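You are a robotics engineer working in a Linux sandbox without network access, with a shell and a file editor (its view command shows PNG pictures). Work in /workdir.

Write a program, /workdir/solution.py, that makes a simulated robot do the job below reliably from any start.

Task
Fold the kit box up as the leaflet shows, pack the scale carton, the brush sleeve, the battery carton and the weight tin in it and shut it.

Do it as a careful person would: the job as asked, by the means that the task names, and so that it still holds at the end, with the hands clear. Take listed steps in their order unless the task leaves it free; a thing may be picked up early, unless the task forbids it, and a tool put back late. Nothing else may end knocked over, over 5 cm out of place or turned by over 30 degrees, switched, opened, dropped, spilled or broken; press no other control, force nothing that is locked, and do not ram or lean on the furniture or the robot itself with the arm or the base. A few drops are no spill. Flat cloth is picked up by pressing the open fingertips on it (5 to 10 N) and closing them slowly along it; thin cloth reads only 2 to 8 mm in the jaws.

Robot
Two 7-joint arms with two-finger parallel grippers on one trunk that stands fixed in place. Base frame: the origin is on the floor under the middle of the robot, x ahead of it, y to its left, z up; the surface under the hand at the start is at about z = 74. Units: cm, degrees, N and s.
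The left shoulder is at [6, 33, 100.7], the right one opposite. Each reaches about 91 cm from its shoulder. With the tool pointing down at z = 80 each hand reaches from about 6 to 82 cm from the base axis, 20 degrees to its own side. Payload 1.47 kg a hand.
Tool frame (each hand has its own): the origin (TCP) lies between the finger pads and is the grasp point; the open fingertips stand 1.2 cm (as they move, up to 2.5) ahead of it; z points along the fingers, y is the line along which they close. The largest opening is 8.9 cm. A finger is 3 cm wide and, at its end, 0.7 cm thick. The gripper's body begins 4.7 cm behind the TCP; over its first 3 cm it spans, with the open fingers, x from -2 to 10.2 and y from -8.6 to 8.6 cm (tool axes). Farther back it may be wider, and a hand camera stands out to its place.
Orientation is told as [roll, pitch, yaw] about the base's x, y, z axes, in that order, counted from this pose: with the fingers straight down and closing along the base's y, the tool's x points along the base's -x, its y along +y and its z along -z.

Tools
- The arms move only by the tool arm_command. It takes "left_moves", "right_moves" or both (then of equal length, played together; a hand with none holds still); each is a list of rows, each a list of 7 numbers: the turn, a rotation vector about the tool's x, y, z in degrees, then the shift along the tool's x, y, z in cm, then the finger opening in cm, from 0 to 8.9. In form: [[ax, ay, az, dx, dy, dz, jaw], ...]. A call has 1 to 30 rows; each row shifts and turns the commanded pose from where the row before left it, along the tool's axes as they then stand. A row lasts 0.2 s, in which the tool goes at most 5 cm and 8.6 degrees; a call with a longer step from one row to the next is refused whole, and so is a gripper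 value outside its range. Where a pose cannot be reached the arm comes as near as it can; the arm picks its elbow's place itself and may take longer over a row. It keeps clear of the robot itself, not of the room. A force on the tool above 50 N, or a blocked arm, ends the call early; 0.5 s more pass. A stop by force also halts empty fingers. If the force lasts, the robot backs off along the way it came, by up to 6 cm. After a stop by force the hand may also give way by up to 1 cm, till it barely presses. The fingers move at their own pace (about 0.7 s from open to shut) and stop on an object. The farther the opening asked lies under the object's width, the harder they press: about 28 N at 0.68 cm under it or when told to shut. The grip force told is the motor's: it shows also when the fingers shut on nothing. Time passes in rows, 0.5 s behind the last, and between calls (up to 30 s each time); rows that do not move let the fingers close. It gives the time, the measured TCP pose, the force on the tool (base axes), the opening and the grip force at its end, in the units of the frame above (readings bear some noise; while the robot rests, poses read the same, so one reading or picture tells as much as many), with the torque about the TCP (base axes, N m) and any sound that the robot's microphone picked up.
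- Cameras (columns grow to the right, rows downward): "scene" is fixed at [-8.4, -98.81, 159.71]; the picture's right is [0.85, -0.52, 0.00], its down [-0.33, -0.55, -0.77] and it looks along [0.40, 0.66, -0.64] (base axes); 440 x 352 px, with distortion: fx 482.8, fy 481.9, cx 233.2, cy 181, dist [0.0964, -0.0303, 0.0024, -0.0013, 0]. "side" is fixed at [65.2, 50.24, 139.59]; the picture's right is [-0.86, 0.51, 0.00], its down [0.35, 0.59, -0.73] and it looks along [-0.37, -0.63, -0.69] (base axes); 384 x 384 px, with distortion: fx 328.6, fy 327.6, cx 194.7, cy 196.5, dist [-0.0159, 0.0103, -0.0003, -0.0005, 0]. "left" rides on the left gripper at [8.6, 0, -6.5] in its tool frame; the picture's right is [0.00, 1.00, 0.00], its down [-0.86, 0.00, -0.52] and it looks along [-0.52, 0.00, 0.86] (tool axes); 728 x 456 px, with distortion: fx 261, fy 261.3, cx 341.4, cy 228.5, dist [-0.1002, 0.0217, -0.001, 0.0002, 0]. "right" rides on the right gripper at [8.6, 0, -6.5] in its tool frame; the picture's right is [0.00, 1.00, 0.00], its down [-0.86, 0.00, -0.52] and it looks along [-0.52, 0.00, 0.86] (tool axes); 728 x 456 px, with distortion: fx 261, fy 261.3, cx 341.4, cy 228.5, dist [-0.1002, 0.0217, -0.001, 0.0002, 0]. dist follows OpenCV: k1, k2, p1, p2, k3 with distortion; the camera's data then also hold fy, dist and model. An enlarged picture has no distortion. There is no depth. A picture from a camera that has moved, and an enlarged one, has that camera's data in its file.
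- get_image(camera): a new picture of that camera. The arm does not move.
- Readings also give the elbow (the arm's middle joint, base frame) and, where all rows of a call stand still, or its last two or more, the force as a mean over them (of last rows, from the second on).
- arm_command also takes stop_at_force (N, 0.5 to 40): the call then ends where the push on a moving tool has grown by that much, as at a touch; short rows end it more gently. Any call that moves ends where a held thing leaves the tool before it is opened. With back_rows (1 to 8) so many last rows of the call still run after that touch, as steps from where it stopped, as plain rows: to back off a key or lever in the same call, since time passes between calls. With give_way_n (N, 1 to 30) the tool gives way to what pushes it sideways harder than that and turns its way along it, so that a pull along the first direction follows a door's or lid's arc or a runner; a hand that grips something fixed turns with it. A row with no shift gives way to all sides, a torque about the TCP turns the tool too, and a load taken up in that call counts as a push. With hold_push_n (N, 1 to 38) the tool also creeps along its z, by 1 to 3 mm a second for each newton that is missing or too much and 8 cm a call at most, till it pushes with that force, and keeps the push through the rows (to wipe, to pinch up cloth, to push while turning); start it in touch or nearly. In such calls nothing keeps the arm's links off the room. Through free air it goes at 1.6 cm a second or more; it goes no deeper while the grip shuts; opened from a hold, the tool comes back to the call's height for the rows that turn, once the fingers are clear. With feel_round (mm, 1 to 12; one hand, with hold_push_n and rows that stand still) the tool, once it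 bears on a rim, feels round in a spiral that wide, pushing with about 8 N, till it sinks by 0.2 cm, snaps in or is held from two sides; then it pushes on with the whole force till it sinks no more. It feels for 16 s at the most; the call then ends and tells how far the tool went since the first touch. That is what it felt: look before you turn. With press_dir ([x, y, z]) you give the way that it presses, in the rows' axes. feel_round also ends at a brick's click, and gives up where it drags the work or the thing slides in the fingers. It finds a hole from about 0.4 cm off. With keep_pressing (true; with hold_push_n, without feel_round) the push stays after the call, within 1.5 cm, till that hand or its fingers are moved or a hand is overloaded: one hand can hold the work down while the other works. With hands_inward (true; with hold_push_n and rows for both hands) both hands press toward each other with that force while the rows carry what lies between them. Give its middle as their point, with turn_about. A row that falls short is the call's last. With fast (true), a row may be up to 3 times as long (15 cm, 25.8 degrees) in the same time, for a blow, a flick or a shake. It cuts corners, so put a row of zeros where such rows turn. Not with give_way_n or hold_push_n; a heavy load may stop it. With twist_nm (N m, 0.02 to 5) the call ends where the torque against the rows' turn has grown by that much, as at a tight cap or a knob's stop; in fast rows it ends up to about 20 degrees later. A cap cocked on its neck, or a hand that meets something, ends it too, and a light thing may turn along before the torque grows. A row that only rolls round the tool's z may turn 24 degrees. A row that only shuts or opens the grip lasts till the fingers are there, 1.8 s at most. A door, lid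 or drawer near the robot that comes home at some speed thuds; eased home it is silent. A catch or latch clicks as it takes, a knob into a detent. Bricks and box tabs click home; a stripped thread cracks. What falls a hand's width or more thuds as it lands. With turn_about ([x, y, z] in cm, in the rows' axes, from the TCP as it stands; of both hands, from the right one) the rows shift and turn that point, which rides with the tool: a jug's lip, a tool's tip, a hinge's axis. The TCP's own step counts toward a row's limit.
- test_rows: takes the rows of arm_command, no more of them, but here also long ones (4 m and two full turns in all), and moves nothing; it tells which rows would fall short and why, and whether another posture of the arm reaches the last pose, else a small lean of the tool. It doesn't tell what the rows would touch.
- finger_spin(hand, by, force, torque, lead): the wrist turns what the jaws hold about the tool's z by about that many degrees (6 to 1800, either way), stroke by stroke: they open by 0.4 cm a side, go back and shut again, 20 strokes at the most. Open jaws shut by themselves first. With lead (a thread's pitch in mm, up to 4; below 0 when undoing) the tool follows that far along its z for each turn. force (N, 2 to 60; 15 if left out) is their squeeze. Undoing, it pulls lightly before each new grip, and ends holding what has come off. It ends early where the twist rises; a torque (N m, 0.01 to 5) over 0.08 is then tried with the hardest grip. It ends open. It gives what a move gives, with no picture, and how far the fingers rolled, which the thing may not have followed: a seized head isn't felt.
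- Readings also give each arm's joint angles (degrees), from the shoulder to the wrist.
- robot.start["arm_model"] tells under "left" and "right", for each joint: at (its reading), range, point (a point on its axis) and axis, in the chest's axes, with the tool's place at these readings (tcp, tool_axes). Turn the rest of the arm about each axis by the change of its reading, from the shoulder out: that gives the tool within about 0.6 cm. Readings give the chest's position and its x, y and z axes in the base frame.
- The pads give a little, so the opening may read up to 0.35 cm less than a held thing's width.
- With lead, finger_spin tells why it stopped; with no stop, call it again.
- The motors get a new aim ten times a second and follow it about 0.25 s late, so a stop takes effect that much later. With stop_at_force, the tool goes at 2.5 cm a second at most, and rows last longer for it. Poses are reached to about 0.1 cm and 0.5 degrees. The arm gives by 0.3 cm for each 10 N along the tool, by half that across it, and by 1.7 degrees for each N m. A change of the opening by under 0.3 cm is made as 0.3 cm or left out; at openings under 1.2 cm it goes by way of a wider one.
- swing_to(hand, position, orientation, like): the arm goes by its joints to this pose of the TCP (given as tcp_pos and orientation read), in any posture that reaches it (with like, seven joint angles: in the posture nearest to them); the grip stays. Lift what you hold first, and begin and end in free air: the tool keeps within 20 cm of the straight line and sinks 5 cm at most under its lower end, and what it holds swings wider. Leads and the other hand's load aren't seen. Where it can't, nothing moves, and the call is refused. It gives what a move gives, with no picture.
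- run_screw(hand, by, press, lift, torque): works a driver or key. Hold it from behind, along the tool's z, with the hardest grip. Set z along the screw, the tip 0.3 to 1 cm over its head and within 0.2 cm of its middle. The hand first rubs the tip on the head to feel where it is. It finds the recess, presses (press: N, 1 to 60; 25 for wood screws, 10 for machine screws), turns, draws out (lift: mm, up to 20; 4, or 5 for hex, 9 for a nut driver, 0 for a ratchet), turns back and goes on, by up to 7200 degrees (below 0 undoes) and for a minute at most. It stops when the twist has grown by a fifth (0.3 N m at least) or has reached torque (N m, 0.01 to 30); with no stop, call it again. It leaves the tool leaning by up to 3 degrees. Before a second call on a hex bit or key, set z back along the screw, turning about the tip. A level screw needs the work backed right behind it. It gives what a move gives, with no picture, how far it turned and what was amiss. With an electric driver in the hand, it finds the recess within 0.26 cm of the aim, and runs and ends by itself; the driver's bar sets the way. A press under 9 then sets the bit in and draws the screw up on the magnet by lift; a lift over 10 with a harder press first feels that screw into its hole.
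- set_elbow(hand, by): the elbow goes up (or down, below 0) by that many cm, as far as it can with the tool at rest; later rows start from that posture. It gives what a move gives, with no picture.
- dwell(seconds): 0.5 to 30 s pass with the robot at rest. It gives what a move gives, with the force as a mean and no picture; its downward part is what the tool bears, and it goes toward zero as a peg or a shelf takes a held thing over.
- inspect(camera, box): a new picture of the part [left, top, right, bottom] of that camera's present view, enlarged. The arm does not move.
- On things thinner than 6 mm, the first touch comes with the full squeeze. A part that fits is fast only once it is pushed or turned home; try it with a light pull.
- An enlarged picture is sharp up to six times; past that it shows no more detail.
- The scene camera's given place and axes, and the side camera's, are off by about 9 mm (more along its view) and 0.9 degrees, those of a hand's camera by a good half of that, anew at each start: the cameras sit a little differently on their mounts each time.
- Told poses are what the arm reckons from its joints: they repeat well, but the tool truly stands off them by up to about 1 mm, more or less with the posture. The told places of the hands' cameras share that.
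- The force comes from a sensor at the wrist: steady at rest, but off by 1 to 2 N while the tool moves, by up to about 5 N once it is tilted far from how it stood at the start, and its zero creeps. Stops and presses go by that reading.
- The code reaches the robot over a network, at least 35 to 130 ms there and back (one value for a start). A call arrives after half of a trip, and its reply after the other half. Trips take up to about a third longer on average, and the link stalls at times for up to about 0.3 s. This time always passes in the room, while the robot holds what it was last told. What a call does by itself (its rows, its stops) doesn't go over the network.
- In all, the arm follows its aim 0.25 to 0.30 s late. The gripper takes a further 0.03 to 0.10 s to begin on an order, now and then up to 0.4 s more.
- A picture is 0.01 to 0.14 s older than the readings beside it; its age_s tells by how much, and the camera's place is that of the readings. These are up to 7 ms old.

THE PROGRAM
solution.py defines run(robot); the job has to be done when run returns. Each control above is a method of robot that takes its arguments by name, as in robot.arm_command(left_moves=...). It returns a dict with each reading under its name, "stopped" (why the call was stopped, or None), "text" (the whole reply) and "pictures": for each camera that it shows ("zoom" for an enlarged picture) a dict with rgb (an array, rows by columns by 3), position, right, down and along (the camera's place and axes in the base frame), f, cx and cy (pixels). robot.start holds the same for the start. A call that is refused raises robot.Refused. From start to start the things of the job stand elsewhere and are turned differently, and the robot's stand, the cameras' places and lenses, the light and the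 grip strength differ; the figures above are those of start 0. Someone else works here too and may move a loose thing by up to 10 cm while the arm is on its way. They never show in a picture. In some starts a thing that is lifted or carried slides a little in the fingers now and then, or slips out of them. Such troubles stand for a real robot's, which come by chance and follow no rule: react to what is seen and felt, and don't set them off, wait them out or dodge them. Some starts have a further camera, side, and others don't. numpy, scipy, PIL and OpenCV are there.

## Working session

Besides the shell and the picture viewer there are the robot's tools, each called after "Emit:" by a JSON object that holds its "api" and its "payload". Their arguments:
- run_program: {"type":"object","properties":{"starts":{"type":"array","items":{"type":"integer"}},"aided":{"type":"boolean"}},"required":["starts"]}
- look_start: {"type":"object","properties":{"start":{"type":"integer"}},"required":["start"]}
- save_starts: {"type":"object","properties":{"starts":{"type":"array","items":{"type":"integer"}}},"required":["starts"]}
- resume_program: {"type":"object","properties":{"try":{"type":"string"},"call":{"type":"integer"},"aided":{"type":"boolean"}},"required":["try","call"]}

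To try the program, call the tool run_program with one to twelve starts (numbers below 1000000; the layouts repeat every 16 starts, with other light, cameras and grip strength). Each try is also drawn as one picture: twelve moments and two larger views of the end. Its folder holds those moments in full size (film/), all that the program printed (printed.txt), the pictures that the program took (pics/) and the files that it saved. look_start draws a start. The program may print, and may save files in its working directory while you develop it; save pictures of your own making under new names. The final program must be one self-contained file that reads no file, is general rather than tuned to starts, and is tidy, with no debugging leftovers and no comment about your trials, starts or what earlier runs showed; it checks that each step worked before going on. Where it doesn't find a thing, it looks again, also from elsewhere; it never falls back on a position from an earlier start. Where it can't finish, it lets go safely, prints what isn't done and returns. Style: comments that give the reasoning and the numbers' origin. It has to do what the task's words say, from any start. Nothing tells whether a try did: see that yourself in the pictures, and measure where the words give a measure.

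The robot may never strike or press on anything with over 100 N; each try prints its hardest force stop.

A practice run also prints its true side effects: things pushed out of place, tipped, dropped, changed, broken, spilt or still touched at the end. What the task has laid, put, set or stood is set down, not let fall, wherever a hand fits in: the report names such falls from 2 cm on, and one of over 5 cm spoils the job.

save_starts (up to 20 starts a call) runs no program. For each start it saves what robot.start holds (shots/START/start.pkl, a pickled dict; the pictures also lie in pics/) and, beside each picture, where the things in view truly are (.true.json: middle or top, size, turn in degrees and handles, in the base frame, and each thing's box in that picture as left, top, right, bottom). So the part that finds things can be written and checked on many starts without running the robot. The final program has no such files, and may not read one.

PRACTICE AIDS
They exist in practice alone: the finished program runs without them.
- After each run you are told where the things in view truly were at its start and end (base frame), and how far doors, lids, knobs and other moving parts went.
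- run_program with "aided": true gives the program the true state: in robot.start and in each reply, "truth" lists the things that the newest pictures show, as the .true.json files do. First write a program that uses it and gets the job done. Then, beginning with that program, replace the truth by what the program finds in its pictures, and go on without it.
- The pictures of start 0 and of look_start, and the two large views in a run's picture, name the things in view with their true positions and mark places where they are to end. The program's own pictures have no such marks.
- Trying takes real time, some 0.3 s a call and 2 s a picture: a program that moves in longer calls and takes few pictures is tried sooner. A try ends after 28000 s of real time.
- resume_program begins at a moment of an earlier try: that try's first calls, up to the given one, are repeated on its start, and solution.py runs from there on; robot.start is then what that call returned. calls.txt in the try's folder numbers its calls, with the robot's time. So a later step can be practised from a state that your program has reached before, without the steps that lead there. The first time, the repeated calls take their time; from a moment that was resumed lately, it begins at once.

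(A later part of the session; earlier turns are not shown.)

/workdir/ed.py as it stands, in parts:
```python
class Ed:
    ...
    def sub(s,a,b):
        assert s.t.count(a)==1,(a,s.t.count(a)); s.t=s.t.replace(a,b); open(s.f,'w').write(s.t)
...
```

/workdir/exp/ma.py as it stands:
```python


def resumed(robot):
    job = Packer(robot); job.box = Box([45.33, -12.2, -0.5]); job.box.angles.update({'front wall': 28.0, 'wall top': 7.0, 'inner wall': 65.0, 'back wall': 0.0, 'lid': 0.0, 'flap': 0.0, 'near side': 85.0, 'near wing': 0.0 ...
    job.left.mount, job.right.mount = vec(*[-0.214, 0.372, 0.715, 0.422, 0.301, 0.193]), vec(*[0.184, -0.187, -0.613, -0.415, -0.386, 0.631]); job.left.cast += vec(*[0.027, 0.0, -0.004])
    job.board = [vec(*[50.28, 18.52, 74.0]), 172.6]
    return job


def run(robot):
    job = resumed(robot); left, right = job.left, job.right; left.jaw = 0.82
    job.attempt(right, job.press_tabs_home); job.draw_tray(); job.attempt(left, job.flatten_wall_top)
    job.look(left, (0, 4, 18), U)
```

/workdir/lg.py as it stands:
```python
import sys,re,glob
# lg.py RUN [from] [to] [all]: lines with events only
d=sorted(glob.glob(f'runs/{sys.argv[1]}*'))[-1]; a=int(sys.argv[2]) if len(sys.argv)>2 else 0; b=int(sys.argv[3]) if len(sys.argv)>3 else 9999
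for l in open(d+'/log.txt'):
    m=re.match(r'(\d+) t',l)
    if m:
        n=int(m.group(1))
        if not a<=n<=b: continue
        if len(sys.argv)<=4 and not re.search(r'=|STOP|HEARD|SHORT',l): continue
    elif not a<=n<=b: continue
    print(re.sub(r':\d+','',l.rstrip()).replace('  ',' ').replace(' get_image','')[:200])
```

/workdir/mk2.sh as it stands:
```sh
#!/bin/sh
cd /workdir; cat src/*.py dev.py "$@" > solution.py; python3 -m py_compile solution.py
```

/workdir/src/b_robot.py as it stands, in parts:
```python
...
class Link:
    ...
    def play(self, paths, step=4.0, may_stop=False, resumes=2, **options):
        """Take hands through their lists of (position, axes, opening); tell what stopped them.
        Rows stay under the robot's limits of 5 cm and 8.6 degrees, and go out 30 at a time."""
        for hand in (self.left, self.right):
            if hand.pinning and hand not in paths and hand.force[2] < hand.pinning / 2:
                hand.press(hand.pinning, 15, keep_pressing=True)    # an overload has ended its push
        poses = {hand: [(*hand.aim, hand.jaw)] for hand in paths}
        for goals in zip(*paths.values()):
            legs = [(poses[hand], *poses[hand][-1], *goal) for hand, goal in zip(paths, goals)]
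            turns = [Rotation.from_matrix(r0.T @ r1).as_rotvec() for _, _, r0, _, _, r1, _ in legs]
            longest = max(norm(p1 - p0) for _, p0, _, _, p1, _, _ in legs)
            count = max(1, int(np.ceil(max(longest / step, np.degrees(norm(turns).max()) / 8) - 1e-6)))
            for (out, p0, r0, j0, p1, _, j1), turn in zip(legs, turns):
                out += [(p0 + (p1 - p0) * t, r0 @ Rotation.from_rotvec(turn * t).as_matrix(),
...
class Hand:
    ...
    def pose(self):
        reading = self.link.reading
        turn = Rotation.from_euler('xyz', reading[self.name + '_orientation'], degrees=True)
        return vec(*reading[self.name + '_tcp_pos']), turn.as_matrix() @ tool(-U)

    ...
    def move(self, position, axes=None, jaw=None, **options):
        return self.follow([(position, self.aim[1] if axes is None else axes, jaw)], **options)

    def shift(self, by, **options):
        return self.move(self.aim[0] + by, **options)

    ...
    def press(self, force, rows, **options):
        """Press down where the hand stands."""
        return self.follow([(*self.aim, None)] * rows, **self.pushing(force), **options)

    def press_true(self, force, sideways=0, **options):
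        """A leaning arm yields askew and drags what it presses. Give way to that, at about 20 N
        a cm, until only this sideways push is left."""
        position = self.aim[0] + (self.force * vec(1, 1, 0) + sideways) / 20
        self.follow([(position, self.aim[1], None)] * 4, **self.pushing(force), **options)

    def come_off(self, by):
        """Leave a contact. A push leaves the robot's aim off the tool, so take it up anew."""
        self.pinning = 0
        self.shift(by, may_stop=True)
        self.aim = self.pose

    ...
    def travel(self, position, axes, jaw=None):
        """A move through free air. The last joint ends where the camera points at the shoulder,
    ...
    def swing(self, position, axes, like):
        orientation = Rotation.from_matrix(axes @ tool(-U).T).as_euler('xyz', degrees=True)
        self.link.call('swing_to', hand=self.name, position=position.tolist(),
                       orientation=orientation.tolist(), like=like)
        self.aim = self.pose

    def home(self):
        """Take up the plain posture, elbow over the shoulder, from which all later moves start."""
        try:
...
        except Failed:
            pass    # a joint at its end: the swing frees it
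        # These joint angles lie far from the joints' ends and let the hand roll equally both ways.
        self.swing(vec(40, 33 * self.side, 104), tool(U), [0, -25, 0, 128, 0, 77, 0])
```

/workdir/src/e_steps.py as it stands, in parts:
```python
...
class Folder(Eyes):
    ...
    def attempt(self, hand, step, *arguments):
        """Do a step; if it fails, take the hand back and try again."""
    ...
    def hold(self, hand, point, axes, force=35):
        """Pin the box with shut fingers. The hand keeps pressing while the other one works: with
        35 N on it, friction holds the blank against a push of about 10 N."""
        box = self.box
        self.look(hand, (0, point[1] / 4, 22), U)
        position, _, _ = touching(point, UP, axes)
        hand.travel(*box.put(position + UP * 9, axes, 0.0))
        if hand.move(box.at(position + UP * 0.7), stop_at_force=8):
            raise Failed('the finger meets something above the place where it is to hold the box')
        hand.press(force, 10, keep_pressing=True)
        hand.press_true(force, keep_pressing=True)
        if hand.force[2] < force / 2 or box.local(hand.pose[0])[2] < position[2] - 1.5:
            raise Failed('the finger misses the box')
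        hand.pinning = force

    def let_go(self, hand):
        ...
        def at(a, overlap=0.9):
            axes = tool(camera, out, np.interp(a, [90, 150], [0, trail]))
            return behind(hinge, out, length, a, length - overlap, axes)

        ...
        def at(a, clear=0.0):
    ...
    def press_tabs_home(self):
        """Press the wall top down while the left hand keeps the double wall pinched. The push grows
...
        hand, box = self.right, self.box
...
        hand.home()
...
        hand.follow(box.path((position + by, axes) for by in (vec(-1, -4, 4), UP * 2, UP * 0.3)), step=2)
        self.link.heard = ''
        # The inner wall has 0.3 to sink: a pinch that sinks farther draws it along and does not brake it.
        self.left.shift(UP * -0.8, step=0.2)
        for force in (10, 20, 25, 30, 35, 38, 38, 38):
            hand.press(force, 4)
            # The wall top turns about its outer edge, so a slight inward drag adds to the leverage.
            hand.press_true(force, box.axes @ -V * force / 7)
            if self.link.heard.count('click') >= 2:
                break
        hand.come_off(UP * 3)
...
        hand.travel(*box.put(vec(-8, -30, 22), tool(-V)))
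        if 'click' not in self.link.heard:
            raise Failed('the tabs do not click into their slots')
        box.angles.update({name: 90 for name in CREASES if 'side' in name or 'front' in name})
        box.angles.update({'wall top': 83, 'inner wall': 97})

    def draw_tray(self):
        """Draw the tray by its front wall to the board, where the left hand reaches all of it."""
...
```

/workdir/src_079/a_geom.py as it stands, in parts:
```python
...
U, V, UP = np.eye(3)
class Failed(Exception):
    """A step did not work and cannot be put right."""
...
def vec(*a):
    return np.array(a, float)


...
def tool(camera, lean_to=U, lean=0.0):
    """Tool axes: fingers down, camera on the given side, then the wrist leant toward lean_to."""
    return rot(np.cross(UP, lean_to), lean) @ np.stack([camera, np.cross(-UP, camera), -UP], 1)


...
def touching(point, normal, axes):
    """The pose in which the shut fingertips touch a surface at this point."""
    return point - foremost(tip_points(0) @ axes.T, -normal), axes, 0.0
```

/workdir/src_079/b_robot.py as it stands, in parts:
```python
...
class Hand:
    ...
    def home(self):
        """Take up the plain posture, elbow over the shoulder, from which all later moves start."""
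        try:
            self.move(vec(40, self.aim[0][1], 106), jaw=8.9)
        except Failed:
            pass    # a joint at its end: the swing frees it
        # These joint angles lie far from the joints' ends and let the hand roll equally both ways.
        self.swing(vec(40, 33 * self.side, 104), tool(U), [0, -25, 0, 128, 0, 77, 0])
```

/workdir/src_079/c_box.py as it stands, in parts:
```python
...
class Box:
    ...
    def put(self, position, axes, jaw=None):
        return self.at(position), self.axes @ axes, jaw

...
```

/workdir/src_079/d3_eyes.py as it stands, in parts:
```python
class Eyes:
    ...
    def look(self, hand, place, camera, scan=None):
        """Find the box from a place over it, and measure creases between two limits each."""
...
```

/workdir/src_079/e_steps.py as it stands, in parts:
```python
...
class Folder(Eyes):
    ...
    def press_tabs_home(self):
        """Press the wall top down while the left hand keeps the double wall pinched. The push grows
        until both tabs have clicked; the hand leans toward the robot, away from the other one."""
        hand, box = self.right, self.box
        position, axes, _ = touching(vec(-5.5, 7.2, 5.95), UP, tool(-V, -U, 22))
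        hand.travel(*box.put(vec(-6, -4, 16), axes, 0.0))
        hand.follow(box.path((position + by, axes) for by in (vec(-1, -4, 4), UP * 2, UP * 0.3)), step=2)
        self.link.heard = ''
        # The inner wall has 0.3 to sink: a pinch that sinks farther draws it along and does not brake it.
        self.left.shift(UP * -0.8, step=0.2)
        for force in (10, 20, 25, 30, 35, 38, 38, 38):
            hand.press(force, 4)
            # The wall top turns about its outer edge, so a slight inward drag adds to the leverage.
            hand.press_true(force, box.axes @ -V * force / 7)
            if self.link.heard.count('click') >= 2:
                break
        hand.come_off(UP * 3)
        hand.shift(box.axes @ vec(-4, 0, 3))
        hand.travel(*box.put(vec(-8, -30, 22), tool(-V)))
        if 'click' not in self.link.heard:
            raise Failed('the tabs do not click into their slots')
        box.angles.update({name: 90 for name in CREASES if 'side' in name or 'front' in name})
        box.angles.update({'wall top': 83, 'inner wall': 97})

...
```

```bash
cd /workdir && cp -r src src_079 && python3 - <<'E'
from ed import Ed
e=Ed('e_steps.py')
e.sub('''        until both tabs have clicked; the hand leans toward the robot, away from the other one."""
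        hand, box = self.right, self.box
        position, axes, _ = touching(vec(-5.5, 7.2, 5.95), UP, tool(-V, -U, 22))
        hand.travel(*box.put(vec(-6, -4, 16), axes, 0.0))
''','''        until both tabs have clicked."""
        hand, box = self.right, self.box
        # Leaning toward the robot keeps the wrist 13 clear of the left forearm. Far to the right
        # that takes less lean, and more would bring the wrist against its own shoulder.
        lean = np.interp(box.pose[1], [-22, -15], [22, 32])
        position, axes, _ = touching(vec(-5.5, 7.2, 5.95), UP, tool(-V, -U, lean))
        # The hand is nearly in line with the forearm: start with both wrist rolls far from their ends.
        hand.home()
        hand.swing(box.at(-6, -8, 20), box.axes @ axes, [-10, -45, 40, 160, 40, 30, 90])
        hand.move(box.at(-6, -4, 16), jaw=0.0)
''')
e.sub("hand.shift(box.axes @ vec(-4, 0, 3))","hand.shift(box.axes @ vec(-2, -4, 3))")
e=Ed('b_robot.py')
e.sub("self.move(vec(40, self.aim[0][1], 106), jaw=8.9)","self.move(vec(40, self.aim[0][1] + 8 * self.side, 106), jaw=8.9)    # off the other arm")
E
cat ed.py; grep -n "home()" src/*.py
for x in "079_start212 264 a" "074_start206 269 b" "079_start230 309 c" "079_start211 287 d"; do set -- $x; python3 mkres.py $1 $2 > exp/m$3.py; cat >> exp/m$3.py <<'E'

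def run(robot):
    job = resumed(robot); left, right = job.left, job.right; left.jaw = 0.82
    job.attempt(right, job.press_tabs_home); job.draw_tray(); job.attempt(left, job.flatten_wall_top)
    job.look(left, (0, 4, 18), U)
E
done; python3 lg.py 079_start230 300 311 all; python3 lg.py 079_start211 283 289 all; ./mk2.sh exp/ma.py
```

```text
class Ed:
    def __init__(s,f): s.f='/workdir/src/'+f; s.t=open(s.f).read()
    def sub(s,a,b):
        assert s.t.count(a)==1,(a,s.t.count(a)); s.t=s.t.replace(a,b); open(s.f,'w').write(s.t)
    def rep(s,a,b,new):
        i=s.t.index(a); j=s.t.index(b,i) if b else len(s.t); s.t=s.t[:i]+new+s.t[j:]; open(s.f,'w').write(s.t)
src/b_robot.py:153:            self.home()
src/b_robot.py:183:        self.home()
src/d3_eyes.py:19:            hand.home()
src/d3_eyes.py:96:                self.left.home()    # with a good in the hand, the arm has no such way to untwist
src/e_steps.py:273:        hand.home()
src/e_steps.py:351:        hand.home()
300 t594 roll_front_wall L(4.5 16.1 15.7) F(-1 -0 0) w8.83 J[61 9 -49 130 63 68 -32]
301 t597 roll_front_wall L(3.3 9.4 5.7) F(-0 1 -0) w8.88 J[61 27 -39 128 83 65 -43]
302 t600 roll_front_wall L(3.4 5.7 7.2) F(-1 5 0) w8.88 J[66 25 -38 124 78 59 -32]
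303 t605 roll_front_wall L(3.6 6.8 6.4) F(-3 2 7) w3.92 J[76 28 -44 119 57 54 -7]
304 t608 roll_front_wall L(3.6 6.4 6.2) F(-1 -5 14) w3.12 J[83 35 -49 110 42 60 11]
305 t610 roll_front_wall L(3.7 6.6 6.0) F(-0 -6 13) w2.48 J[83 37 -49 108 40 62 13]
306 t616 roll_front_wall dwell L(3.6 7.2 5.4) F(2 -1 4) w1.2 J[82 37 -49 109 40 62 13] R(0.2 -6.0 2.4) F(-1 -4 34) w0.0 J[114 -43 -109 156 15 7 -15]
307 t617 let_go R(-0.3 -5.9 2.4) F(1 1 1) w0.0 J[114 -43 -108 156 15 8 -14]
308 t618 let_go R(-0.3 -6.0 4.4) F(-0 0 -0) w0.0 J[109 -40 -102 157 16 11 -12]
309 t619 let_go R(-0.4 -6.0 15.2) F(-0 1 0) w0.0 J[78 -37 -67 157 15 29 1]
310 t623 press_tabs_home R(-6.1 -4.0 15.9) F(-1 0 0) w0.0 J[21 -34 26 164 -3 31 136]
311 t624 press_tabs_home R(-6.0 -3.9 16.0) F(0 0 1) w0.0 J[21 -33 26 163 -3 32 136]
283 t580 roll_front_wall L(3.6 6.6 5.9) F(1 -8 8) w2.3 J[59 57 -37 67 38 77 18]
284 t586 roll_front_wall dwell L(3.5 7.1 5.3) F(0 -2 3) w1.13 J[59 57 -37 67 38 77 18] R(-0.1 -6.0 2.4) F(-0 -2 34) w0.0 J[-28 27 31 130 53 37 -46]
285 t587 let_go R(-0.8 -5.9 2.4) F(1 -0 3) w0.0 J[-28 26 31 131 53 38 -45]
286 t588 let_go R(-0.8 -5.9 4.2) F(-0 -0 1) w0.0 J[-29 23 31 132 52 40 -43]
287 t589 let_go R(-0.9 -5.9 15.3) F(-1 0 0) w0.0 J[-31 5 31 131 50 56 -32]
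288 t594 press_tabs_home R(-6.0 -4.1 16.1) F(-0 0 0) w0.0 J[-36 -32 63 151 39 30 88]
289 t594 press_tabs_home R(-6.0 -3.9 16.0) F(-0 -0 -0) w0.0 J[-36 -32 64 151 39 29 89]
```

Emit:
{"api": "resume_program", "payload": {"try": "079_start212", "call": 264}}

```text
start 212: the program ran to its end; ended at 630 s after 39 calls; force stops 1, the hardest at 50 N; side effects: none; picture: runs/080_start212/film.png
truly, at the start (base frame, cm): kit box middle [46.3, -10.5, 74.1], turned 176.0 degrees; scale carton middle [60.2, 17.2, 75.9], turned -97.0 degrees; kit box inside top [46.3, -10.6, 74.3], turned 176.0 degrees; brush sleeve middle [52.2, 18.2, 75.7], turned -97.0 degrees; battery carton middle [46.4, 19.9, 75.7], turned -97.0 degrees; weight tin middle [39.7, 18.7, 75.8], turned -97.0 degrees; kit box back wall middle [45.6, -20.8, 74.1], turned to -0.0 degrees (shut 90.0, open 0.0); kit box right side middle [34.0, -9.6, 74.1], turned to 0.0 degrees (shut 90.0, open 0.0); kit box front wall middle [47.0, -0.2, 74.1], turned to -0.0 degrees (shut 90.0, open 0.0); kit box left side middle [58.6, -11.3, 74.1], turned to 0.0 degrees (shut 90.0, open 0.0); kit box wall top middle [47.2, 2.8, 74.1], turned to -0.0 degrees (shut 90.0, open 0.0); kit box right back ear middle [33.4, -19.9, 74.1], turned to 0.0 degrees (shut 90.0, open 0.0); kit box right front ear middle [34.7, 0.6, 74.1], turned to -0.0 degrees (shut 90.0, open 0.0); kit box left back ear middle [57.9, -21.5, 74.1], turned to 0.0 degrees (shut 90.0, open 0.0); kit box inner wall middle [47.4, 5.7, 74.1], turned to -0.0 degrees (shut 90.0, open 0.0); kit box left front ear middle [59.3, -1.1, 74.1], turned to -0.0 degrees (shut 90.0, open 0.0)
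truly, at the end (base frame, cm): kit box middle [45.2, -2.0, 74.2], turned 179.0 degrees; scale carton middle [60.2, 17.2, 75.9], turned -97.0 degrees; kit box inside top [45.2, -2.2, 74.3], turned 179.0 degrees; brush sleeve middle [52.2, 18.2, 75.7], turned -97.0 degrees; battery carton middle [46.4, 19.9, 75.7], turned -97.0 degrees; weight tin middle [39.7, 18.7, 75.8], turned -97.0 degrees; kit box wall top middle [45.3, 5.3, 79.4], turned to 91.5 degrees (shut 90.0, open 0.0); kit box inner wall middle [45.3, 4.9, 76.8], turned to 87.7 degrees (shut 90.0, open 0.0); kit box front wall middle [45.3, 5.7, 76.8], turned to 89.5 degrees (shut 90.0, open 0.0); kit box left front ear middle [52.0, 5.2, 76.8], turned to 89.6 degrees (shut 90.0, open 0.0); kit box right front ear middle [38.5, 5.4, 76.8], turned to 89.6 degrees (shut 90.0, open 0.0); kit box left side middle [54.9, -2.1, 76.8], turned to 89.6 degrees (shut 90.0, open 0.0); kit box right side middle [35.5, -1.9, 76.8], turned to 89.6 degrees (shut 90.0, open 0.0); kit box left back ear middle [51.9, -9.7, 76.8], turned to 85.3 degrees (shut 90.0, open 0.0); kit box right back ear middle [38.4, -9.5, 76.8], turned to 85.6 degrees (shut 90.0, open 0.0); kit box back wall middle [45.1, -12.4, 74.2], turned to -0.1 degrees (shut 90.0, open 0.0)
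truly, parts that move: kit box back wall turns from 90 (shut) to 0 (open) degrees: -0 at the start, -0.4 to 0.1 on the way, -0.1 at the end; kit box right side turns from 90 (shut) to 0 (open) degrees: 0 at the start, 0 to 144.5 on the way, 89.6 at the end; kit box front wall turns from 90 (shut) to 0 (open) degrees: -0 at the start, -0 to 90.5 on the way, 89.5 at the end; kit box left side turns from 90 (shut) to 0 (open) degrees: 0 at the start, 0 to 141.2 on the way, 89.6 at the end; kit box wall top turns from 90 (shut) to 0 (open) degrees: -0 at the start, -0 to 92.7 on the way, 91.5 at the end; kit box right back ear turns from 90 (shut) to 0 (open) degrees: 0 at the start, -23.2 to 145 on the way, 85.6 at the end; kit box right front ear turns from 90 (shut) to 0 (open) degrees: -0 at the start, -23.2 to 141.5 on the way, 89.6 at the end; kit box left back ear turns from 90 (shut) to 0 (open) degrees: 0 at the start, -13.5 to 144.8 on the way, 85.3 at the end
```

```bash
cd /workdir && python3 lg.py 080_start212 0 99 all | cut -c1-170; grep -n STOP runs/079_start212/log.txt | cut -c1-250; for r in runs/078* runs/079*; do echo $r; grep STOP $r/log.txt | grep -v touch | cut -c1-220; done
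```

```text
1 t563 press_tabs_home R(-5.2 -14.2 32.0) F(1 -0 -0) w8.84 J[-9 -24 -5 132 39 85 -22]
2 t564 press_tabs_home swing_to
3 t567 press_tabs_home swing_to
4 t568 press_tabs_home R(-6.0 -4.0 16.0) F(0 -0 -0) w0.0 J[-14 -41 58 164 39 19 100]
5 t571 press_tabs_home R(-6.2 7.2 8.6) F(0 0 -0) w0.0 J[-43 -34 101 152 38 8 118]
6 t572 press_tabs_home L(3.6 7.4 4.5) F(1 -1 5) w1.01 J[73 50 -47 88 44 71 14]
7 t573 press_tabs_home R(-6.2 7.2 8.0) F(-2 -2 10) w0.0 J[-45 -34 103 152 39 6 118]
8 t575 press_tabs_home R(-6.2 7.2 8.0) F(1 -1 11) w0.0 J[-45 -34 104 152 39 6 119]
9 t576 press_tabs_home R(-6.2 7.2 7.9) F(-2 -3 19) w0.0 J[-45 -34 104 152 39 5 119]
10 t578 press_tabs_home R(-6.2 7.1 7.8) F(0 1 19) w0.0 J[-45 -34 105 152 39 4 118]
11 t579 press_tabs_home R(-6.2 7.1 7.8) F(-2 -1 24) w0.0 J[-46 -34 105 152 39 4 118] HEARD click, click
12 t580 press_tabs_home R(-6.3 7.1 7.8) F(0 3 24) w0.0 J[-46 -33 105 152 39 4 118]
13 t581 press_tabs_home R(-6.6 6.6 9.6) F(0 -0 -1) w0.0 J[-38 -35 96 153 38 10 118]
14 t582 press_tabs_home R(-8.7 2.6 12.7) F(0 0 -1) w0.0 J[-18 -39 76 161 40 16 114]
15 t585 press_tabs_home R(-8.1 -30.0 22.0) F(-0 -0 -1) w0.0 J[-34 -30 16 145 9 64 66]
16 t586 press_tabs_home R(-7.9 -30.0 22.0) F(0 0 -1) w0.0 J[-34 -30 16 145 9 64 66]
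17 t587 draw_tray L(3.5 7.4 4.3) F(0 -1 1) w0.95 J[73 50 -46 89 44 71 13]
18 t590 draw_tray L(3.4 17.3 4.3) F(0 -1 1) w0.95 J[73 43 -50 104 42 65 3]
19 t591 draw_tray L(3.5 7.4 4.3) F(0 -1 1) w3.96 J[73 43 -50 104 42 65 3]
20 t592 draw_tray L(3.4 7.2 13.4) F(0 -1 1) w3.96 J[78 34 -57 101 34 74 8]
21 t594 look L(-0.1 1.4 21.8) F(-0 -1 0) w3.96 J[101 23 -69 106 23 68 24]
22 t595 look L(0.0 1.5 22.1) F(0 -1 0) w3.96 J[101 23 -69 105 23 68 24]
23 t596 look L(-5.4 9.5 32.0) F(-0 -1 -0) w8.84 J[145 25 -121 112 21 82 18]
24 t600 look swing_to
25 t603 look L(-0.0 1.5 21.9) F(0 -1 0) w8.84 J[17 10 26 106 -5 64 44]
26 t605 look L(-0.1 1.6 22.0) F(-0 -1 0) w8.84 J[17 10 26 106 -5 64 44]
27 t605 view
 see 27 0.22 at 45.6,-2.3,-1.3
28 t610 hold L(0.0 6.7 17.2) F(-0 -1 0) w0.0 J[22 9 16 115 -8 59 131]
29 t611 hold L(0.0 6.8 17.2) F(-0 -1 0) w0.0 J[22 9 16 115 -8 60 131]
30 t615 hold L(-0.0 6.8 8.9) F(-0 -1 0) w0.0 J[23 17 15 120 -12 47 134]
31 t617 hold L(0.2 6.5 8.1) F(-10 6 38) w0.0 J[24 18 14 120 -13 46 135]
32 t619 hold L(0.2 6.5 8.1) F(-3 1 38) w0.0 J[24 18 14 121 -13 44 135]
33 t623 flatten_wall_top dwell L(0.2 6.5 8.1) F(-2 0 37) w0.0 J[24 18 14 121 -13 44 135]
34 t624 let_go L(-0.3 6.9 8.2) F(1 -2 5) w0.0 J[24 17 14 121 -12 45 134]
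35 t625 let_go L(-0.5 7.1 9.8) F(-0 -1 0) w0.0 J[23 15 15 121 -11 48 133]
36 t626 let_go L(-0.5 7.1 20.7) F(0 -1 -0) w0.0 J[23 6 15 113 -6 65 129]
37 t630 look L(0.0 4.0 18.0) F(-0 -1 0) w0.0 J[18 10 22 113 -4 58 40]
38 t630 look L(0.0 4.0 18.0) F(0 -1 0) w0.0 J[18 10 22 114 -4 57 40]
39 t630 view
 see 39 0.25 at 45.3,-2.1,-1.3
120:108 t197 stroke:995  R(13.0 -3.0 2.6) F(0 -0 -0) w4.0 J[3 36 18 103 -12 47 116] STOP row 3 (left hand): the force on the tool passed its limit at 50 N (the readings
runs/078_start209
runs/078_start210
runs/078_start213
runs/078_start214
136 t238 stroke:983  R(12.9 -3.0 2.7) F(-0 -0 1) w4.0 J[-4 32 30 113 -20 44 129] STOP row 3 (left hand): the force on the tool passed its limit at 50 N (the readings
225 t420 sweep_ear:1070  R(8.5 -9.7 4.0) F(1 -1 -1) w0.0 J[-20 1 44 155 10 20 120] STOP row 5 (left hand): the force on the tool passed its limit at 50 N (the readings
runs/078_start219
323 t633 roll_front_wall:1163  L(3.6 6.8 6.5) F(2 -0 1) w3.89 J[71 41 -39 99 60 59 3] STOP row 19 (left hand): the held thing left the tool
324 t634 roll_front_wall:1163  L(3.6 6.7 6.4) F(2 0 1) w3.89 J[71 41 -39 98 59 59 4] STOP row 1 (left hand): the held thing left the tool
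runs/078_start222
runs/079_start211
280 t574 roll_front_wall:1175  L(3.5 6.8 6.3) F(2 0 1) w3.78 J[56 48 -32 84 54 66 0] STOP row 19 (left hand): the held thing left the tool
runs/079_start212
108 t197 stroke:995  R(13.0 -3.0 2.6) F(0 -0 -0) w4.0 J[3 36 18 103 -12 47 116] STOP row 3 (left hand): the force on the tool passed its limit at 50 N (the readings
runs/079_start213
532 t1045 pick:1439  L(-1.2 22.9 9.5) F(-1 2 0) w2.04 J[-0 2 29 139 -2 39 109] STOP row 5 (left hand): the held thing left the tool
582 t1122 pick:1439  L(-7.9 21.6 10.3) F(-1 2 1) w3.8 J[3 -10 32 149 8 40 119] STOP row 5 (left hand): the held thing left the tool
runs/079_start214
runs/079_start230
109 t172 stroke:995  R(-13.0 -2.9 2.8) F(-1 0 0) w4.0 J[-5 -11 60 166 16 17 130] STOP row 5 (right hand): the held thing left the tool
120 t189 stroke:995  R(-12.8 -3.1 2.8) F(-3 -0 2) w3.96 J[-7 -11 61 165 18 18 127] STOP row 4 (right hand): the held thing left the tool
```

```bash
cd /workdir && sed -n 108,130p runs/079_start212/log.txt | cut -c1-330; echo; sed -n 140,160p runs/078_start214/log.txt | cut -c1-260; grep -n "^225 " -B3 -A4 runs/078_start214/log.txt | cut -c1-260; ls runs/079_start212 | head -20
```

```text
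99 t180 view:751 get_image
  see 99 0.27 at 45.4,-12.1,-0.0
  angle near side 84 (5.5) true None
100 t183 look:820  R(2.9 -8.0 17.9) F(0 0 -0) w0.0 J[-6 -2 23 127 1 55 106]
101 t184 look:820  R(3.0 -8.1 18.0) F(0 0 -0) w0.0 J[-6 -2 23 127 1 55 106]
102 t184 view:751 get_image
  see 102 0.28 at 45.3,-11.9,-0.0
103 t188 stroke:985  R(13.9 -3.1 8.7) F(0 -0 -0) w4.0 J[1 32 20 98 -10 58 115]
104 t190 stroke:985  R(13.9 -3.0 8.5) F(-0 0 -0) w4.0 J[1 32 20 98 -10 58 115]
105 t191 stroke:986  R(13.9 -3.0 2.9) F(0 0 0) w4.0 J[3 38 18 99 -12 51 116]
106 t192 stroke:988  R(14.1 -3.0 2.6) F(0 0 4) w4.03 J[3 38 18 99 -12 50 116]
107 t196 stroke:990  R(13.0 -3.0 2.6) F(9 1 3) w4.25 J[3 36 18 103 -12 48 116]
108 t197 stroke:995  R(13.0 -3.0 2.6) F(0 -0 -0) w4.0 J[3 36 18 103 -12 47 116] STOP row 3 (left hand): the force on the tool passed its limit at 50 N (the readings
109 t200 stroke:995  L(-0.0 4.4 3.0) F(-7 12 34) w0.0 J[-15 50 59 125 48 1 -117]
110 t204 stroke:995  R(11.9 -3.1 5.3) F(10 -2 1) w4.25 J[2 31 18 107 -11 48 116]
111 t206 stroke:995  R(10.7 -3.1 6.7) F(8 -2 4) w4.25 J[2 27 19 110 -10 48 116]
112 t208 stroke:1000  R(13.2 -3.0 6.0) F(-0 0 -0) w4.0 J[3 33 18 102 -10 52 115]
113 t209 stroke:1001  R(13.2 -3.0 7.0) F(-0 0 -0) w4.0 J[2 32 18 102 -10 53 114]
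114 t210 look:820  R(3.0 -7.9 18.0) F(0 0 -0) w4.0 J[-3 -2 20 127 0 55 107]
115 t211 look:820  R(3.0 -8.0 18.0) F(0 0 -0) w4.0 J[-3 -2 20 127 1 55 106]
116 t211 view:751 get_image
  see 116 0.25 at 45.1,-12.0,-0.7
117 t214 stroke:985  R(13.9 -3.0 8.6) F(0 0 0) w4.0 J[3 32 18 98 -8 57 114]

127 t222 view:733 get_image
  see 127 0.27 at 39.8,-8.0,-0.9
  angle near side 85 (5.3) true None
128 t226 look:803  R(3.1 -7.9 18.1) F(0 0 0) w0.0 J[-12 -11 35 135 8 55 109]
129 t227 look:803  R(3.0 -8.1 18.0) F(0 -0 0) w0.0 J[-12 -11 35 135 8 55 109]
130 t227 view:733 get_image
  see 130 0.27 at 39.7,-8.0,-0.9
131 t230 stroke:973  R(13.9 -3.1 8.5) F(0 0 -0) w4.0 J[-5 28 32 109 -14 54 124]
132 t231 stroke:973  R(13.9 -3.0 8.7) F(0 -0 0) w4.0 J[-5 28 32 109 -14 54 125]
133 t232 stroke:974  R(13.8 -3.0 3.1) F(0 0 0) w4.0 J[-4 34 30 110 -19 48 128]
134 t233 stroke:976  R(14.1 -3.0 2.6) F(1 -1 5) w4.03 J[-4 34 30 110 -20 47 128]
135 t236 stroke:978  R(13.0 -3.0 2.7) F(10 1 3) w4.19 J[-4 32 30 113 -20 44 129]
136 t238 stroke:983  R(12.9 -3.0 2.7) F(-0 -0 1) w4.0 J[-4 32 30 113 -20 44 129] STOP row 3 (left hand): the force on the tool passed its limit at 50 N (the readings
137 t239 stroke:988  R(13.9 -3.0 2.7) F(0 0 0) w4.0 J[-3 33 29 111 -20 45 128]
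138 t240 stroke:989  R(13.9 -3.0 3.7) F(0 -0 -0) w4.0 J[-4 32 30 111 -19 46 128]
139 t242 look:803  R(3.0 -8.0 17.9) F(-0 -0 -0) w4.0 J[-12 -11 36 135 8 55 109]
140 t242 look:803  R(3.1 -7.9 18.0) F(0 -0 0) w4.0 J[-12 -11 36 135 8 55 109]
141 t242 view:733 get_image
  see 141 0.28 at 39.6,-8.0,-1.6
142 t246 stroke:973  R(14.0 -3.0 8.6) F(0 -0 -0) w4.0 J[-7 28 34 109 -16 54 126]
143 t246 stroke:973  R(13.8 -3.0 8.6) F(-0 -0 -0) w4.0 J[-7 28 34 109 -16 54 126]
249-222 t406 sweep_ear:1066  R(13.7 -11.7 3.1) F(0 -0 0) w0.0 J[-21 15 35 137 -6 39 124]
250-223 t410 sweep_ear:1068  R(8.5 -12.6 3.6) F(0 -0 -0) w0.0 J[-24 2 42 153 18 28 108] STOP row 11 (right hand): touch
251-224 t419 sweep_ear:1069 dwell L(5.4 4.4 3.0) F(-8 4 34) w0.0 J[27 22 11 133 98 33 -148] R(8.6 -12.6 3.6) F(3 -2 -0) w0.0 J[-24 2 42 153 18 28 108]
252:225 t420 sweep_ear:1070  R(8.5 -9.7 4.0) F(1 -1 -1) w0.0 J[-20 1 44 155 10 20 120] STOP row 5 (left hand): the force on the tool passed its limit at 50 N (the readings
253-  PRINT Trying again: stopped in row 5 (left hand): the force on the tool passed its limit at 50 N (the readings are from after the stop); the commanded pose is now the measured one
254-226 t421 attempt:882  R(8.4 -10.1 7.0) F(1 -1 0) w0.0 J[-19 -8 44 155 21 28 113]
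255-227 t422 attempt:882  R(8.4 -10.0 22.0) F(0 -1 0) w0.0 J[-15 -30 33 142 24 61 110]
256-228 t426 attempt:885  L(5.5 4.5 3.0) F(-12 7 35) w0.0 J[26 23 11 133 98 35 -149]
calls.txt
film
film.png
log.txt
p0007.pkl
p0010.pkl
p0013.pkl
p0016.pkl
p0021.pkl
p0024.pkl
p0027.pkl
p0030.pkl
p0033.pkl
p0038.pkl
p0047.pkl
p0052.pkl
p0060.pkl
p0063.pkl
p0075.pkl
p0087.pkl
```

```bash
cd /workdir && python3 - <<'E'
from ed import Ed
e=Ed('b_robot.py')
e.sub("hand.press(hand.pinning, 15, keep_pressing=True)    # an overload has ended its push","hand.pin(hand.pinning)      # an overload has ended its push")
e.sub('''    def come_off(self, by):''','''    def pin(self, force):
        """Press down, and keep pressing while the other hand works."""
        self.press(force, 10, keep_pressing=True)
        self.press_true(force, keep_pressing=True)
        self.pinning = force

    def come_off(self, by):''')
e=Ed('e_steps.py')
e.sub('''        hand.press(force, 10, keep_pressing=True)
        hand.press_true(force, keep_pressing=True)
''','''        hand.pin(force)
''')
e.sub('''            raise Failed('the finger misses the box')
        hand.pinning = force
''','''            raise Failed('the finger misses the box')
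''')
E
./mk2.sh exp/mb.py
```

```text
(no output)
```

Emit:
{"api": "resume_program", "payload": {"try": "074_start206", "call": 269}}

```text
start 206: the program ran to its end; ended at 624 s after 35 calls; force stops 0; side effects: none; picture: runs/081_start206/film.png
truly, at the start (base frame, cm): kit box middle [38.4, -25.4, 74.1], turned 172.0 degrees; scale carton middle [40.5, 9.7, 75.9], turned 77.0 degrees; kit box inside top [38.4, -25.6, 74.3], turned 172.0 degrees; brush sleeve middle [48.3, 7.9, 75.7], turned 77.0 degrees; battery carton middle [53.9, 5.5, 75.7], turned 77.0 degrees; weight tin middle [60.6, 6.0, 75.8], turned 77.0 degrees; goods board middle [50.2, 7.4, 74.4], turned 77.0 degrees; kit box front wall middle [39.8, -15.2, 74.1], turned to -0.0 degrees (shut 90.0, open 0.0); kit box inner wall middle [40.6, -9.3, 74.1], turned to -0.0 degrees (shut 90.0, open 0.0); kit box wall top middle [40.2, -12.2, 74.1], turned to -0.0 degrees (shut 90.0, open 0.0); kit box left side middle [50.7, -27.0, 74.1], turned to 0.0 degrees (shut 90.0, open 0.0); kit box back wall middle [37.1, -35.6, 74.1], turned to -0.0 degrees (shut 90.0, open 0.0); kit box right side middle [26.2, -23.8, 74.1], turned to -0.0 degrees (shut 90.0, open 0.0); kit box left front ear middle [52.0, -16.9, 74.1], turned to -0.0 degrees (shut 90.0, open 0.0); kit box right front ear middle [27.6, -13.6, 74.1], turned to -0.0 degrees (shut 90.0, open 0.0); kit box left back ear middle [49.3, -37.2, 74.1], turned to 0.0 degrees (shut 90.0, open 0.0)
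truly, at the end (base frame, cm): kit box middle [44.5, -12.9, 74.2], turned 178.0 degrees; scale carton middle [40.5, 9.7, 75.9], turned 77.0 degrees; kit box inside top [44.5, -13.1, 74.3], turned 178.0 degrees; brush sleeve middle [48.3, 7.9, 75.7], turned 77.0 degrees; battery carton middle [53.9, 5.5, 75.7], turned 77.0 degrees; weight tin middle [60.6, 6.0, 75.8], turned 77.0 degrees; kit box wall top middle [44.7, -5.6, 79.4], turned to 91.6 degrees (shut 90.0, open 0.0); kit box inner wall middle [44.7, -5.9, 76.8], turned to 87.6 degrees (shut 90.0, open 0.0); kit box front wall middle [44.7, -5.2, 76.8], turned to 89.5 degrees (shut 90.0, open 0.0); kit box left front ear middle [51.5, -5.7, 76.8], turned to 89.6 degrees (shut 90.0, open 0.0); kit box right front ear middle [38.0, -5.4, 76.8], turned to 89.6 degrees (shut 90.0, open 0.0); kit box left side middle [54.2, -13.2, 76.8], turned to 89.6 degrees (shut 90.0, open 0.0); kit box right side middle [34.9, -12.6, 76.8], turned to 89.6 degrees (shut 90.0, open 0.0); kit box left back ear middle [51.1, -20.6, 76.8], turned to 86.2 degrees (shut 90.0, open 0.0); kit box right back ear middle [37.6, -20.2, 76.8], turned to 86.6 degrees (shut 90.0, open 0.0); kit box back wall middle [44.3, -23.2, 74.2], turned to -0.1 degrees (shut 90.0, open 0.0)
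truly, parts that move: kit box front wall turns from 90 (shut) to 0 (open) degrees: -0 at the start, -0 to 90.5 on the way, 89.5 at the end; kit box inner wall turns from 90 (shut) to 0 (open) degrees: -0 at the start, -2.1 to 122.3 on the way, 87.6 at the end; kit box wall top turns from 90 (shut) to 0 (open) degrees: -0 at the start, -0 to 92.7 on the way, 91.6 at the end; kit box left side turns from 90 (shut) to 0 (open) degrees: 0 at the start, 0 to 140 on the way, 89.6 at the end; kit box back wall turns from 90 (shut) to 0 (open) degrees: -0 at the start, -0.6 to 0.5 on the way, -0.1 at the end; kit box right side turns from 90 (shut) to 0 (open) degrees: -0 at the start, -0 to 144.8 on the way, 89.6 at the end; kit box left front ear turns from 90 (shut) to 0 (open) degrees: -0 at the start, -11.2 to 136.9 on the way, 89.6 at the end; kit box right front ear turns from 90 (shut) to 0 (open) degrees: -0 at the start, -24 to 138.5 on the way, 89.6 at the end
```

```bash
cd /workdir; python3 lg.py 081_start206 0 20 all | cut -c1-150; ./mk2.sh; grep -c . solution.py; tail -3 solution.py
```

```text
1 t565 press_tabs_home R(-4.1 -14.0 32.0) F(1 -1 1) w8.88 J[-3 -15 -26 122 30 93 -31]
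2 t567 press_tabs_home swing_to
3 t569 press_tabs_home swing_to
4 t571 press_tabs_home R(-6.0 -4.0 16.0) F(-1 1 0) w0.0 J[-14 -43 31 169 31 31 80]
5 t573 press_tabs_home R(-6.0 7.2 8.7) F(-1 1 0) w0.0 J[-22 -22 63 165 30 10 104]
6 t575 press_tabs_home L(3.9 7.1 4.7) F(1 -1 6) w0.92 J[66 64 -38 56 42 80 29]
7 t576 press_tabs_home R(-6.0 7.2 8.2) F(-4 0 9) w0.0 J[-24 -21 65 165 29 8 104]
8 t578 press_tabs_home R(-6.0 7.2 8.2) F(1 0 9) w0.0 J[-24 -21 65 165 30 8 104]
9 t579 press_tabs_home R(-6.0 7.3 8.1) F(-4 -1 18) w0.0 J[-25 -21 66 165 29 7 105]
10 t580 press_tabs_home R(-6.0 7.2 8.0) F(-1 -1 20) w0.0 J[-25 -20 66 166 29 6 105]
11 t582 press_tabs_home R(-6.0 7.2 7.9) F(-3 -1 24) w0.0 J[-25 -20 67 166 29 6 105] HEARD click, click
12 t583 press_tabs_home R(-6.0 7.2 7.9) F(-4 -0 29) w0.0 J[-25 -20 66 166 29 6 105]
13 t584 press_tabs_home R(-6.6 6.6 9.8) F(-1 1 0) w0.0 J[-17 -26 58 166 32 14 102]
14 t585 press_tabs_home R(-8.5 2.7 12.8) F(-1 1 0) w0.0 J[-7 -41 44 171 36 26 94]
15 t588 press_tabs_home R(-7.9 -29.9 22.0) F(0 0 -1) w0.0 J[-40 -19 4 137 2 62 54]
16 t589 press_tabs_home R(-8.0 -30.0 22.0) F(0 -0 -0) w0.0 J[-40 -19 4 137 2 61 54]
17 t590 draw_tray L(3.8 7.3 4.4) F(1 0 4) w0.95 J[66 64 -38 56 42 80 29]
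18 t594 draw_tray L(3.8 18.6 4.4) F(0 -2 4) w0.95 J[72 49 -43 88 41 69 15]
19 t595 draw_tray L(3.8 7.3 4.3) F(1 -0 0) w3.95 J[72 49 -43 88 41 69 15]
20 t596 draw_tray L(3.9 7.2 13.4) F(1 -0 0) w3.95 J[73 42 -47 84 36 79 18]
1395
def print(*a, **k):
    _print(*a, **k)
    if 'file' not in k: _print('  PRINT', *a, file=LOG, flush=True)
```

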